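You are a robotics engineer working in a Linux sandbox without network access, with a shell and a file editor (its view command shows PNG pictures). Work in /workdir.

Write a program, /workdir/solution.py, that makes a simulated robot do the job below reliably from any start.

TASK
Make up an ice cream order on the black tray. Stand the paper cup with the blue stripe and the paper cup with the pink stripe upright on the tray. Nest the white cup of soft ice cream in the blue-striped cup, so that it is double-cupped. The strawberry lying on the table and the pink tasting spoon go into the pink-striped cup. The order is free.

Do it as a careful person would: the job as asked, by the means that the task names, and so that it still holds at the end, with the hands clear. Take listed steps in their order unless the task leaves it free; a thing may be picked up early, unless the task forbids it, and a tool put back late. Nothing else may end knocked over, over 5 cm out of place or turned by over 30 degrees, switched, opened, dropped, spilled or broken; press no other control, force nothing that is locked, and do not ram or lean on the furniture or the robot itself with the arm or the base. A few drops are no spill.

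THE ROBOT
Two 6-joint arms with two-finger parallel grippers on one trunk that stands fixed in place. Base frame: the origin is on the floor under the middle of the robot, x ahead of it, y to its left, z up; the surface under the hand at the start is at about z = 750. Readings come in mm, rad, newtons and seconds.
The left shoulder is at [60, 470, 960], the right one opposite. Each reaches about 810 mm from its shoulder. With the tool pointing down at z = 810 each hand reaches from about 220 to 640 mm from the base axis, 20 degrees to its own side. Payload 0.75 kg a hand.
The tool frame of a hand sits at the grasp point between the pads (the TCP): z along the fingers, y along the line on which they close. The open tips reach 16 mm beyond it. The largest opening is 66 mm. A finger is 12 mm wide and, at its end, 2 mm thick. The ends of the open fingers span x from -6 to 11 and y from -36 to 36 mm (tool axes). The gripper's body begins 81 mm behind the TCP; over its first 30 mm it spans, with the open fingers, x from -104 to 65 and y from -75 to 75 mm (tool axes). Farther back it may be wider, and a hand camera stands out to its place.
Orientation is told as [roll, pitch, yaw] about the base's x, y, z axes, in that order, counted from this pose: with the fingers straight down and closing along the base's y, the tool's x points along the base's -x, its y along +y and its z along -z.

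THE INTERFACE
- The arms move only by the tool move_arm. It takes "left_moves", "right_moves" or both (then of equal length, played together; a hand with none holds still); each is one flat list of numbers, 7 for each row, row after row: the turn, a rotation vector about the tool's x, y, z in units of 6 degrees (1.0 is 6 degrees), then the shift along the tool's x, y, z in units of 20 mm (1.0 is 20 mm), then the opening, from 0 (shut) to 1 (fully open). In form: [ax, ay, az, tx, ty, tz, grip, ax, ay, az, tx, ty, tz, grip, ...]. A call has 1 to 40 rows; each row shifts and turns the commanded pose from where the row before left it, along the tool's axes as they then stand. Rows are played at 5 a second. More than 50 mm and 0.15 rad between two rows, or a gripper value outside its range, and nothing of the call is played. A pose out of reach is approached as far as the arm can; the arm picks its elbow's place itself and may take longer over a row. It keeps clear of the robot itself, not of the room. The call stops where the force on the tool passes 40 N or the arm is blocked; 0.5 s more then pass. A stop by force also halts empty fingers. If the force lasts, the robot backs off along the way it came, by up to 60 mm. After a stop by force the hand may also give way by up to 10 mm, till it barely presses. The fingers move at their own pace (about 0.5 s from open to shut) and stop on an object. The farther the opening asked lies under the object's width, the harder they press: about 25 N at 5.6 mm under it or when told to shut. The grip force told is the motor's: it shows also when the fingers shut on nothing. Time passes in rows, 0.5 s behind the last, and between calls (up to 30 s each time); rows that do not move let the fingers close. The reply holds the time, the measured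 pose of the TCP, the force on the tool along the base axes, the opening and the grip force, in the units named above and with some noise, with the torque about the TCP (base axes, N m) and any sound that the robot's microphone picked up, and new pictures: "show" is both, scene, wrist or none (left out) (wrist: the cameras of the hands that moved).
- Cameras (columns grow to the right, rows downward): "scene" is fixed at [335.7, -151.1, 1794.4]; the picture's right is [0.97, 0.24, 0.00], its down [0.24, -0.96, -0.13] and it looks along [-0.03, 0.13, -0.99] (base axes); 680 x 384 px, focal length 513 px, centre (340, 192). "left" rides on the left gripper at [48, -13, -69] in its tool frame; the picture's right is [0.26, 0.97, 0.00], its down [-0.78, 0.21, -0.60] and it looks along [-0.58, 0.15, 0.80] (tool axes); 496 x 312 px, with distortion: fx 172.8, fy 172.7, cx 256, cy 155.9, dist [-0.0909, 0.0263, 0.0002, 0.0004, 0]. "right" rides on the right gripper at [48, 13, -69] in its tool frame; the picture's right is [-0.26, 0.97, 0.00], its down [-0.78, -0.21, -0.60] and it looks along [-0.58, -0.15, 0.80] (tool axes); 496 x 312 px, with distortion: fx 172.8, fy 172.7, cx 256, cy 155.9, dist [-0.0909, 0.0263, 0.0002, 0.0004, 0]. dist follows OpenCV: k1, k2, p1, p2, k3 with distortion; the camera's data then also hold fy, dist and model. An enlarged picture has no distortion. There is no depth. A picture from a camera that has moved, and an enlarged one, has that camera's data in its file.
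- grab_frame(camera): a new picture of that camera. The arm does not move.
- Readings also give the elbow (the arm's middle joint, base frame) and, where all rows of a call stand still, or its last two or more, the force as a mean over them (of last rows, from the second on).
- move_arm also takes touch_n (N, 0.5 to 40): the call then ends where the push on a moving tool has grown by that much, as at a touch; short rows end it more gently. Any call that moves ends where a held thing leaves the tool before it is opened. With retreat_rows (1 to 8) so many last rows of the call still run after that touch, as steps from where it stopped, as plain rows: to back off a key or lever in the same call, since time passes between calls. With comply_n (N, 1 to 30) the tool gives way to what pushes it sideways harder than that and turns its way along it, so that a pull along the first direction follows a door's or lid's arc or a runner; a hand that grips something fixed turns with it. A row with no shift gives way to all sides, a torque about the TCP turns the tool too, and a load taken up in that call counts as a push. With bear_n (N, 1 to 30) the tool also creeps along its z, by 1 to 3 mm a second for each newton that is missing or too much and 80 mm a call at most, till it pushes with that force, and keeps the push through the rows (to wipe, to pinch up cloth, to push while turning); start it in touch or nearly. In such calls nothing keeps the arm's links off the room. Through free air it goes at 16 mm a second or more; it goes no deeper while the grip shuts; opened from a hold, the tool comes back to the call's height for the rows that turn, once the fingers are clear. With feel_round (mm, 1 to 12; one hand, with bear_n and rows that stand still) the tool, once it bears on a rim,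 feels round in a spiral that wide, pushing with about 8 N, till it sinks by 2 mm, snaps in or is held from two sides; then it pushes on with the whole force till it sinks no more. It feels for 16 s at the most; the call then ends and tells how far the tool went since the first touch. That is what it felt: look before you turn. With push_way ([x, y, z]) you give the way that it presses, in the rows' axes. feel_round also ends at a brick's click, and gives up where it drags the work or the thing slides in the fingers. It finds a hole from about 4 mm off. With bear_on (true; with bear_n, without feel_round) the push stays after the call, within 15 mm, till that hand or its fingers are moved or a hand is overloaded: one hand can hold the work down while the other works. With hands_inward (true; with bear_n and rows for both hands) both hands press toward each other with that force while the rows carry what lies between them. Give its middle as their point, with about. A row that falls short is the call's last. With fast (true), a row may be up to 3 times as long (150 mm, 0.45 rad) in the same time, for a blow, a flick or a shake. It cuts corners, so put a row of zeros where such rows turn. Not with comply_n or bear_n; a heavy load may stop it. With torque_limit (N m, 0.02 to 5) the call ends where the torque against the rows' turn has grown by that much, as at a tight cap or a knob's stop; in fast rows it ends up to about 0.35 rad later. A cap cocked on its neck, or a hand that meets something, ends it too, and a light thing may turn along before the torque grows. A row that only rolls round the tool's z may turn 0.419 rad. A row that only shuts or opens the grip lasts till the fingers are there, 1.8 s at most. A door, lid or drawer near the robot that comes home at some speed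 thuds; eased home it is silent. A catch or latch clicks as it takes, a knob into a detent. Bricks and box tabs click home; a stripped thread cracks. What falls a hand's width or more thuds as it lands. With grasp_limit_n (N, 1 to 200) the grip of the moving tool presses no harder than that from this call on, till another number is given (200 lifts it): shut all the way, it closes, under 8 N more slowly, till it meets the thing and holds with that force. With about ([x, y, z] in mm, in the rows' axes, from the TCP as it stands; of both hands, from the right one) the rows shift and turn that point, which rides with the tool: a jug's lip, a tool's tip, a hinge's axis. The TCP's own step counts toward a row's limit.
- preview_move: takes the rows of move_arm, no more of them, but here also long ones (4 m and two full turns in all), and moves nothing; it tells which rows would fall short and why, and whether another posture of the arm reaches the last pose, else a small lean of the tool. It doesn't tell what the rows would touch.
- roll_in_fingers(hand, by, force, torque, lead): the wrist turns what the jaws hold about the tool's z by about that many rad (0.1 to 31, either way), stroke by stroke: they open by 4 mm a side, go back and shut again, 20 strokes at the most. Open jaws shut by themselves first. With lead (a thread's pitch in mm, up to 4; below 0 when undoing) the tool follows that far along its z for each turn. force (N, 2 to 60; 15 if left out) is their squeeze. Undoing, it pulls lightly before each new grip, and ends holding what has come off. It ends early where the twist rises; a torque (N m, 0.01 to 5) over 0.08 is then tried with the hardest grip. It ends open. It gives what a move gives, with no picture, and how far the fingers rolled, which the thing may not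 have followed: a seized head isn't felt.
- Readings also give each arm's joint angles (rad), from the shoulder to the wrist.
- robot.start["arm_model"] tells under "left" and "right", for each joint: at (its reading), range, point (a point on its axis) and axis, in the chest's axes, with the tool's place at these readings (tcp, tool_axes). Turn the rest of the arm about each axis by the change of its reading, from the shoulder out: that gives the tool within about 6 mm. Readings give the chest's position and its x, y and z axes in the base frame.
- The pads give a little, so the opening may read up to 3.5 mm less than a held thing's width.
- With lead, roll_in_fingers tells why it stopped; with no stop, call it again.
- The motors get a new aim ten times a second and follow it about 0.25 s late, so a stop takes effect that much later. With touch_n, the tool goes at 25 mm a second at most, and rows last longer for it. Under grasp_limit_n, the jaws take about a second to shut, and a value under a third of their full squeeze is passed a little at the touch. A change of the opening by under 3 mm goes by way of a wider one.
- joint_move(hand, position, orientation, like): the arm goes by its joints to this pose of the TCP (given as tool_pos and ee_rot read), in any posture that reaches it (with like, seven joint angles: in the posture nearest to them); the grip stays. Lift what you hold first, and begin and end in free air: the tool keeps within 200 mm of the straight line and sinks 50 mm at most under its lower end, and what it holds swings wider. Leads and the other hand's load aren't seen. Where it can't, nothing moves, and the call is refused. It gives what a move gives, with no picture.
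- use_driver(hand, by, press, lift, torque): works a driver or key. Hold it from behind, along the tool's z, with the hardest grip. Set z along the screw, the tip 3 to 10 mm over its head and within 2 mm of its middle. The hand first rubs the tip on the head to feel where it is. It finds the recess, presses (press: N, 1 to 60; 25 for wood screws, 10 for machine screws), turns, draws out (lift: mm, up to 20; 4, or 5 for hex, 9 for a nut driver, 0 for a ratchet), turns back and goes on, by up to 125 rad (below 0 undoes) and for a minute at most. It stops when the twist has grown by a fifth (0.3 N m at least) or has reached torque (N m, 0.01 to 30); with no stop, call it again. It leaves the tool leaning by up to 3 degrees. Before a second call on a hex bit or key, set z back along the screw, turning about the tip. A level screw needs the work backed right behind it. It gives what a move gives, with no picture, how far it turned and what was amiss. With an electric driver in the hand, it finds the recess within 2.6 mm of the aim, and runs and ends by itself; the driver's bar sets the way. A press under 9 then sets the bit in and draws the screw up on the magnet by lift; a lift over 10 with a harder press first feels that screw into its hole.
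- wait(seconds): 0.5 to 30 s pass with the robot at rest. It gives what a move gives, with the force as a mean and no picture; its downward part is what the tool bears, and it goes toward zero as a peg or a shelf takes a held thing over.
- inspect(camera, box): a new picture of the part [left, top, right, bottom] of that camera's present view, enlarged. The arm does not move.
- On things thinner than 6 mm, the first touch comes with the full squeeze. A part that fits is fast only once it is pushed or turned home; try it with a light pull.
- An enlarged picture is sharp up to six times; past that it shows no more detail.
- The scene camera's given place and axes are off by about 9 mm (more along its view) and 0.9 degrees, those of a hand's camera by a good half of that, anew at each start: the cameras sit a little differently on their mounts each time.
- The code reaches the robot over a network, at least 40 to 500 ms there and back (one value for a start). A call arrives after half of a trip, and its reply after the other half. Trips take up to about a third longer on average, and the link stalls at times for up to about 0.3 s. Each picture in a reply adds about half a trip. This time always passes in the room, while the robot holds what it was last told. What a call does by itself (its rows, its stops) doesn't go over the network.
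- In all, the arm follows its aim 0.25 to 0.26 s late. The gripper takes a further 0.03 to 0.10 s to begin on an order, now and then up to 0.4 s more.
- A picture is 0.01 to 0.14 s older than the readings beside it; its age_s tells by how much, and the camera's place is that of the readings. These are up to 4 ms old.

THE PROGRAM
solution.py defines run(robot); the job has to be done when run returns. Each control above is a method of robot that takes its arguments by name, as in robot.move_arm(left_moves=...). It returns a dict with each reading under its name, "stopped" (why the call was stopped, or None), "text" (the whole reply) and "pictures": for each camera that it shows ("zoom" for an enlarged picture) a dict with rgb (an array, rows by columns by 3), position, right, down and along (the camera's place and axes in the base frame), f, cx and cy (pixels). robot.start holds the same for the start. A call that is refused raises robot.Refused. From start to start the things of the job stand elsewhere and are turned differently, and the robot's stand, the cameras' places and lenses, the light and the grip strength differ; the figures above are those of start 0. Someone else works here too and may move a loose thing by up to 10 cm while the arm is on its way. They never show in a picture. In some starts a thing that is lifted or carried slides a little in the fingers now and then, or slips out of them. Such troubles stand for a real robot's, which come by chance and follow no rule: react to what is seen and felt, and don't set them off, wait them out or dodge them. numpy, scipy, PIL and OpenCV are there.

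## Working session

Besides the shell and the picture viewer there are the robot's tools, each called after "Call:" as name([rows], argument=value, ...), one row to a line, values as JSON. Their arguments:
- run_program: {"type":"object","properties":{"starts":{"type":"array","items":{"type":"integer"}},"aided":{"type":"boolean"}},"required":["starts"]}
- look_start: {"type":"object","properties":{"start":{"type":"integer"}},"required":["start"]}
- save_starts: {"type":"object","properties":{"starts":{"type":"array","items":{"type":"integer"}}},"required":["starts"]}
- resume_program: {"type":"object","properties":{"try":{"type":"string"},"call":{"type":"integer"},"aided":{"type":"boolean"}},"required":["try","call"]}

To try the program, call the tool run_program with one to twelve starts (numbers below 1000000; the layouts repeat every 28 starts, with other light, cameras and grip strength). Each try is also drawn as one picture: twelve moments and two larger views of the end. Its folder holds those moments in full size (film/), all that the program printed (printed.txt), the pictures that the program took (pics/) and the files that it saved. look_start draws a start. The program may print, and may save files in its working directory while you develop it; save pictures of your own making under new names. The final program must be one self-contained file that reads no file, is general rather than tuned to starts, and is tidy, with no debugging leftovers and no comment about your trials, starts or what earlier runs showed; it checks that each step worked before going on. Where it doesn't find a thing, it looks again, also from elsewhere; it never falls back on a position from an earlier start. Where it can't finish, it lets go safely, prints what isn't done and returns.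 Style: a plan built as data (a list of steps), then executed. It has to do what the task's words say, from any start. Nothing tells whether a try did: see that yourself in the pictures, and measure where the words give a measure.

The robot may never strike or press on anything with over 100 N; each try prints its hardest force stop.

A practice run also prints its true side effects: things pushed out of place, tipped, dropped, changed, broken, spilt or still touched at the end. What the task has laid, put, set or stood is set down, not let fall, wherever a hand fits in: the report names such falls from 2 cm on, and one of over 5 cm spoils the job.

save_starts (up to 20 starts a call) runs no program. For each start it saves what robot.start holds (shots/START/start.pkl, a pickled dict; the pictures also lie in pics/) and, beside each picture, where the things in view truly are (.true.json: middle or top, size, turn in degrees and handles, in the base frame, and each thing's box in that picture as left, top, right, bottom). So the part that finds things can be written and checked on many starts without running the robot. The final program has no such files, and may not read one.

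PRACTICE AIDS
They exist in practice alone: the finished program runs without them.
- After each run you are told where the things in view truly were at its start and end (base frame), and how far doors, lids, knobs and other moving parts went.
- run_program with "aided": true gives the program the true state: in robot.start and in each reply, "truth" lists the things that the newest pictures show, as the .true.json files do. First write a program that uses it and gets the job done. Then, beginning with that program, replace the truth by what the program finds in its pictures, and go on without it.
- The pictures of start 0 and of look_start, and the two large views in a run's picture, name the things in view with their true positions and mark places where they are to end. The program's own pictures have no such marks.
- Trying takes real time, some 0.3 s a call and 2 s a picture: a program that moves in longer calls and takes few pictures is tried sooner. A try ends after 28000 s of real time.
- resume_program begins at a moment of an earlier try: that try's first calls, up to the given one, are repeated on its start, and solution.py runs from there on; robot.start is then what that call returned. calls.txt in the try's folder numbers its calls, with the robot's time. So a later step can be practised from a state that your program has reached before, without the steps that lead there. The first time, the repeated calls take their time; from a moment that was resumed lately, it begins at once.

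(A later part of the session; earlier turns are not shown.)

View /workdir/t.png

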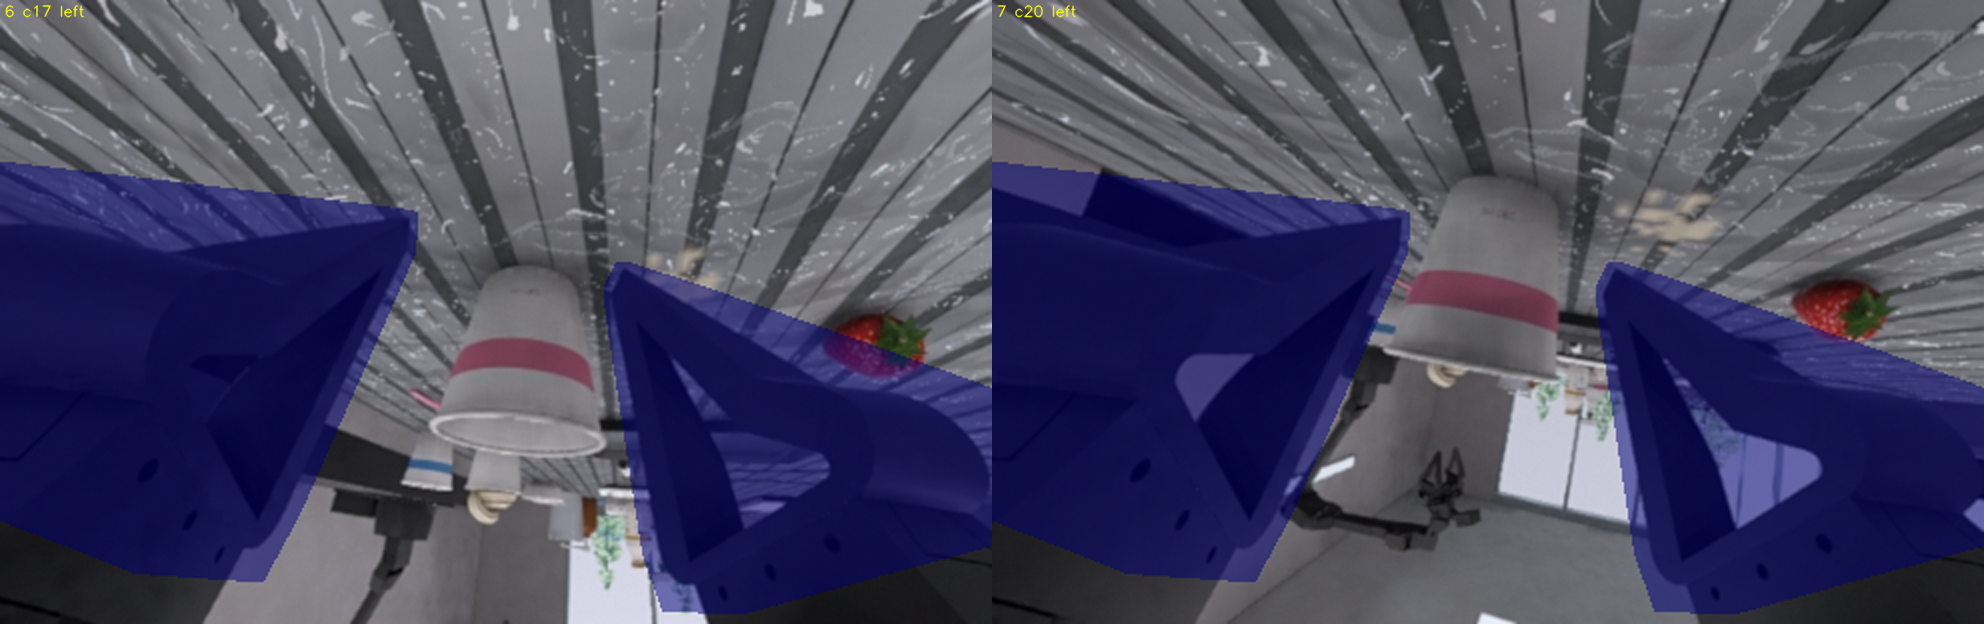

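View /workdir/runs/013_start119/film.png

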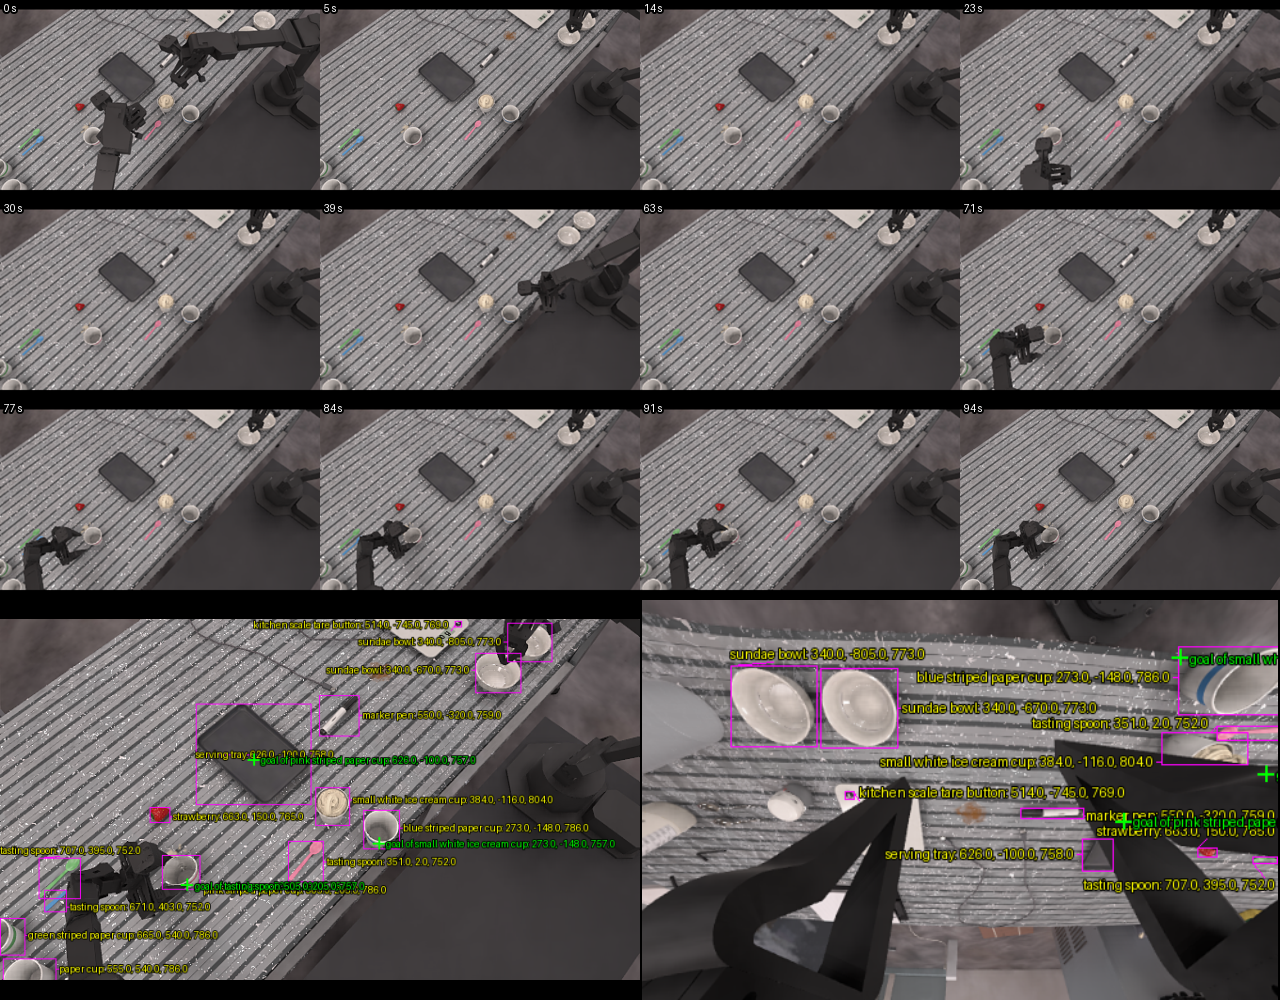

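```bash
cd /workdir && grep -n -i "crack\|broke" runs/*/printed.txt | head; grep -n "fingers 5[27]\|lifted\|fingers 4[0-9]" runs/01[123]*/printed.txt | cut -c1-200; cat runs/013_start121/printed.txt | tail -n 90
```

```text
runs/013_start119/printed.txt:24:   !! call 24 heard: crack
runs/012_start5/printed.txt:24:    c25 lifted: opening 7.8 squeeze 15.5
runs/012_start5/printed.txt:33:    c37 fingers 46: opening 45.6 squeeze 0.0 tcp [415.7 193.3 863. ] tilt 27 stretch 503
runs/012_start5/printed.txt:39:    c44 lifted: opening 31.5 squeeze 5.7
runs/012_start5/printed.txt:53:    c60 fingers 52: opening 56.7 squeeze 3.2 tcp [434.7 248.8 803. ] tilt 55 stretch 485
runs/012_start5/printed.txt:54:    c61 lifted: opening 53.8 squeeze 4.0
runs/012_start5/printed.txt:66:    c81 fingers 52: opening 53.8 squeeze 5.5 tcp [ 303.3 -114.   803.9] tilt 35 stretch 405
runs/012_start5/printed.txt:67:    c82 lifted: opening 52.9 squeeze 2.9
runs/012_start5/printed.txt:83:    c102 fingers 57: opening 62.9 squeeze 11.7 tcp [ 368.7 -299.1  811. ] tilt 55 stretch 449
runs/012_start5/printed.txt:84:    c103 lifted: opening 62.9 squeeze 11.1
runs/013_start112/printed.txt:22:    c21 fingers 52: opening 53.9 squeeze 4.8 tcp [ 319.8 -109.5  804.5] tilt 55 stretch 502
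runs/013_start112/printed.txt:23:    c22 lifted: opening 53.1 squeeze 3.3
runs/013_start112/printed.txt:36:    c38 fingers 57: opening 63.3 squeeze 10.2 tcp [ 288.7 -248.7  811.6] tilt 55 stretch 430
runs/013_start112/printed.txt:37:    c39 lifted: opening 63.0 squeeze 10.0
runs/013_start112/printed.txt:53:    c63 lifted: opening 7.8 squeeze 20.7
runs/013_start112/printed.txt:66:    c77 fingers 46: opening 45.9 squeeze 0.1 tcp [243.7 152.8 924.3] tilt 0 stretch 390
runs/013_start112/printed.txt:72:    c84 lifted: opening 31.3 squeeze 5.7
runs/013_start112/printed.txt:86:    c101 fingers 52: opening 54.8 squeeze 3.3 tcp [260.6 160.8 803.3] tilt 55 stretch 535
runs/013_start112/printed.txt:87:    c102 lifted: opening 54.0 squeeze 5.8
runs/013_start113/printed.txt:20:    c18 fingers 52: opening 54.3 squeeze 3.6 tcp [309.  -64.4 803.2] tilt 55 stretch 501
runs/013_start113/printed.txt:21:    c19 lifted: opening 54.1 squeeze 4.0
runs/013_start113/printed.txt:35:    c36 fingers 57: opening 62.9 squeeze 11.1 tcp [ 361.5 -243.5  812. ] tilt 55 stretch 435
runs/013_start113/printed.txt:36:    c37 lifted: opening 62.9 squeeze 11.0
runs/013_start113/printed.txt:53:    c61 lifted: opening 0.0 squeeze 23.5
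runs/013_start113/printed.txt:77:    c83 fingers 44: opening 43.1 squeeze 0.0 tcp [398.4 182.4 771.7] tilt 16 stretch 399
runs/013_start113/printed.txt:99:    c105 fingers 44: opening 43.8 squeeze 0.0 tcp [395.9 180.4 771.7] tilt 16 stretch 398
runs/013_start113/printed.txt:121:    c128 fingers 44: opening 43.5 squeeze 0.1 tcp [394.7 180.  771.4] tilt 16 stretch 400
runs/013_start113/printed.txt:136:    c142 fingers 46: opening 45.9 squeeze 0.1 tcp [ 300.8  502.6 1050.5] tilt 0 stretch 370
runs/013_start113/printed.txt:142:    c153 lifted: opening 31.3 squeeze 4.0
runs/013_start113/printed.txt:156:    c173 fingers 52: opening 54.4 squeeze 6.5 tcp [424.3 272.3 802.9] tilt 55 stretch 466
runs/013_start113/printed.txt:157:    c174 lifted: opening 52.7 squeeze 3.7
runs/013_start113/printed.txt:188:    c211 fingers 52: opening 53.6 squeeze 4.9 tcp [350.5 -26.2 798. ] tilt 33 stretch 426
runs/013_start113/printed.txt:190:    c213 lifted: opening 53.1 squeeze 3.2
runs/013_start119/printed.txt:22:    c23 fingers 52: opening 54.0 squeeze 2.9 tcp [504.  206.3 804.3] tilt 45 stretch 504
runs/013_start121/printed.txt:21:    c21 fingers 52: opening 56.7 squeeze 5.4 tcp [336.8 -91.1 803.1] tilt 55 stretch 480
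runs/013_start121/printed.txt:22:    c22 lifted: opening 53.9 squeeze 4.3
runs/013_start121/printed.txt:35:    c38 fingers 57: opening 62.5 squeeze 9.5 tcp [ 318.4 -250.6  810.8] tilt 55 stretch 415
runs/013_start121/printed.txt:36:    c39 lifted: opening 62.5 squeeze 9.6
      tray: found 0.88 [639.  -79.6 754. ] in None  err [2.  0.4] yaw err -180
      white cup: found [0.5, 0.18] [ 310.3 -251.   750. ] in table  err [ 3.3 -0. ]
      spoon: found [0.37] [301.7  41.6 753. ] in table  err [ 4.7 -1.4] yaw err 0
      strawberry: found [0.31] [631.  183.4 765. ] in table  err [ 0.  -5.6] yaw err -1
      strawberry: found [0.32] [631.1 183.  765. ] in table  moved 0.4 err [ 0.1 -6. ] yaw err -2
  [2 c6] left look at tcp [277.4 312.3 959.4] corr [ 8.7 12.2 -1. ]
  [3 c8] left look at tcp [310.2 264.4 903.1] corr [-0.6 -0.6  0.8]
      cup: found [0.61] [526.4 207.7 750. ] in table pink moved 1.9 err [ 5.4 -1.3]
  [4 c11] right look at tcp [ 274.8 -308.2  957.3] corr [ 5.8 -7.3 -3. ]
  [5 c13] right look at tcp [ 246.8 -256.   930.3] corr [-0.5  0.9 -1. ]
      cup: found [0.56] [331.5 -85.3 750. ] in table blue moved 1.4 err [4.5 1.7]
   missing [] left ['spoon', 'strawberry', 'pink cup', 'blue cup', 'white cup'] others [array([667.9, 538.7]), array([558.3, 537.8])] shift [array([  0.1, -10.5,   0.3]), array([ 3. ,  4.2, -0.3])]
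STEP right blue cup -> tray [-65.   0.   0.] (call 13, t 37.7)
    c14 fingers 66: opening 66.1 squeeze 0.0 tcp [ 245.7 -255.3  928.2] tilt 2 stretch 328
  [6 c16] right look at tcp [ 382.5 -125.9  861.8] corr [0.6 1.2 2.5]
      blue cup: found [0.73] [330.4 -85.6 750. ] in table  moved 1.1 err [3.4 1.4]
  [7 c19] right look at tcp [ 375.  -120.9  802.9] corr [0.7 0.8 1.2]
      in place blue cup: True (array([ 2.4, -2.9,  0.5]), 0.62) [3.4 1.4]
    c21 fingers 52: opening 56.7 squeeze 5.4 tcp [336.8 -91.1 803.1] tilt 55 stretch 480
    c22 lifted: opening 53.9 squeeze 4.3
  [8 c24] scene, offset 9.328249046745139
      tray: found 0.91 [638.2 -80.8 754. ] in None  moved 1.4 err [ 1.2 -0.8] yaw err -179
      in place tray: True None [ 1.2 -0.8]
    c28 fingers 66: opening 65.9 squeeze 0.2 tcp [574.6 -63.8 806.7] tilt 55 stretch 519
  [9 c31] right look at tcp [ 545.5 -108.   866.4] corr [-0.1  1.   0.7]
      blue cup: found [0.77] [576.8 -54.7 754. ] in tray  moved 2.7 err [3.8 1.3]
STEP right white cup -> blue cup [ 0.  0. 26.] (call 31, t 97.8)
    c32 fingers 66: opening 65.9 squeeze 0.1 tcp [ 546.2 -107.5  868. ] tilt 55 stretch 472
  [10 c34] right look at tcp [ 362.2 -290.6  860.7] corr [ 2.   1.7 -0.3]
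      white cup: found [0.27, 0.2] [ 310.4 -247.3  750. ] in table  moved 3.7 err [3.4 3.7]
  [11 c36] right look at tcp [ 361.4 -276.2  810.5] corr [-0.2 -0.5  0. ]
      in place white cup: True (array([ 0. , -1. ,  1.8]), 0.86) [3.4 3.7]
    c38 fingers 57: opening 62.5 squeeze 9.5 tcp [ 318.4 -250.6  810.8] tilt 55 stretch 415
    c39 lifted: opening 62.5 squeeze 9.6
  [12 c41] right look at tcp [458.9 -73.2 881. ] NOT LEVELLED | held white cup model-true [5.  1.2 0.5] tilt 1 op 62.5 sq 10.2
      blue cup: found [0.83] [578.  -53.5 754. ] in tray  moved 1.8 err [5.  2.5]
  [13 c45] right look at tcp [572.6 -61.1 898.8] corr [-1.6  0.3 -0.1] | held white cup model-true [ 3.7  0.3 -0.8] tilt 1 op 62.5 sq 9.8
      in place blue cup: True (array([-1.4, -0.7,  1.1]), 0.86) [5.  2.5]
    c47 fingers 66: opening 66.2 squeeze 0.2 tcp [574.6 -60.6 841.5] tilt 55 stretch 517
  [14 c50] right look at tcp [ 546.3 -107.6  894.4] corr [ 0.7 -0.5  0.9]
      white cup: found [1.09] [577.7 -51.  780. ] in blue cup  moved 2.9 err [3.7 2. ] true [574.0, -53.0, 833.0] tilt 0 z [779.0, 887.0]
STEP left pink cup -> table [420. -30.   0.] (call 50, t 145.9)
    c52 fingers 66: opening 65.9 squeeze 0.1 tcp [ 302.1  500.4 1053.8] tilt 0 stretch 382
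  [15 c54] left look at tcp [506.1 276.3 832.5] corr [ 0.4 -2.9 -4.1]
      pink cup: found [0.53, 0.27, 0.2] [554.1 241.5 750. ] in table  moved 43.8 err [ 4.1 -1.5]
  [16 c56] left look at tcp [553.9 293.  799.9] corr [ 0.3 -4.1 -0.4]
      in place pink cup: False (array([ 1.2,  2.3, -0.4]), 0.15) [-38.9  27.5]
  [17 c58] left look at tcp [532.6 315.3 833.9] corr [-0.4  1.4  0. ]
      pink cup: NOT FOUND [0.31, 0.28, 0.24] true [592.0, 215.0, 779.0] tilt 82 z [728.0, 830.0]
  [18 c60] left look at tcp [569.2 357.9 895. ] corr [ 0.9 -2.5  0.1]
      pink cup: NOT FOUND [0.32, 0.32, 0.25] true [592.0, 215.0, 779.0] tilt 82 z [728.0, 830.0]
  [19 c62] left look at tcp [500.3 425.  947. ] corr [ 0.1 -1.4  0.4]
      pink cup: NOT FOUND [0.32, 0.22, 0.2] true [592.0, 215.0, 779.0] tilt 82 z [728.0, 830.0]
Trying again: the pink cup is no longer where it was.
    c63 fingers 84: opening 65.8 squeeze 0.1 tcp [500.  425.  947.4] tilt 45 stretch 467
SURVEY (call 64)
  [20 c66] scene, offset 9.328249046745139
      tray: found 0.9 [639.2 -80.  754. ] in None  err [2.2 0. ] yaw err 180
      white cup: found [0.77, 0.18] [575.1 -54.2 754. ] in tray  err [ 1.1 -1.2]
      spoon: found [0.39, 1.89] [301.5  41.9 753. ] in table  err [ 4.5 -1.1] yaw err 0
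      strawberry: found [0.33] [631.  183.4 765. ] in table  err [-0.  -5.6] yaw err -1
      strawberry: found [0.33] [631.2 182.6 765. ] in table  moved 0.8 err [ 0.2 -6.4] yaw err -3
  [22 c69] left look at tcp [267.6 302.2 958.1] corr [-2.   1.7 -3. ]
  [23 c72] right look at tcp [ 270.1 -299.8  959.5] corr [-0.2 -0.2 -0.1]
  [24 c74] right look at tcp [ 392.6 -168.1  901.3] corr [-0.8 -0.1 -0.5]
      white cup: found [0.99] [576.9 -51.3 780. ] in blue cup  moved 26.2 err [2.9 1.7] true [574.0, -53.0, 833.0] tilt 0 z [779.0, 887.0]
  [25 c77] left look at tcp [468.5 256.9 967.6] corr [-1.1 -0.9 -1.2]
      cup: found [0.68] [559.1 537.7 750. ] in table None moved 0.8 err [ 4.1 -2.3]
  [26 c79] left look at tcp [496.6 354.8 966.7] corr [-0.   1.6  0.1]
      cup: found [0.89] [558.6 538.5 750. ] in table None moved 0.9 err [ 3.6 -1.5]
  [27 c81] left look at tcp [524.2 410.8 968. ] corr [ 1.8 -0.8  1.1]
      cup: found [0.76] [668.5 537.3 750. ] in table None moved 1.5 err [ 3.5 -2.7]
  [28 c84] right look at tcp [ 468.3 -259.1  970.5] corr [-0.1 -0.2 -0.7]
  [29 c87] left look at tcp [297.8 127.4 968.6] corr [-2.3 -2.5 -1.7]
  [30 c89] left look at tcp [512.4 377.  900.2] corr [-0.1  2.2 -0.1]
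      cup: found [0.61] [668.9 537.9 750. ] in table None moved 0.8 err [ 3.9 -2.1]
  [31 c91] left look at tcp [528.8 392.2 891.9] corr [ 0.4 -0.2  0.1]
      cup: found [0.86] [559.  539.3 750. ] in table None moved 0.9 err [ 4.  -0.7]
  [32 c94] right look at tcp [ 299.6 -129.8  968.4] corr [-0.8  0.4 -1.5]
  [33 c97] left look at tcp [330.  399.2 969. ] corr [ 0.3 -1.3 -0.9]
  [34 c99] left look at tcp [474.5 426.7 900.6] corr [-0.2  0.  -0.3]
      cup: found [0.57] [669.5 539.3 750. ] in table None moved 1.5 err [ 4.5 -0.7]
  [35 c101] left look at tcp [481.1 493.6 879.3] corr [ 0.4 -0.3  0.1]
      cup: found [0.87] [559.8 539.2 750. ] in table None moved 0.8 err [ 4.8 -0.8]
  [36 c104] right look at tcp [ 331.5 -399.6  968.6] corr [1.3 0.  0.4]
   missing ['pink cup'] left ['spoon', 'strawberry', 'pink cup'] others [array([669.5, 539.3]), array([559.8, 539.2])] shift [array([ 4.3, -5.4,  1. ]), array([5.9, 4.2, 0.2])]
Not done: the spoon is not in its place (pink cup).
Not done: the strawberry is not in its place (pink cup).
Not done: the pink cup is not in its place (tray).
wall 696 calls 105
```

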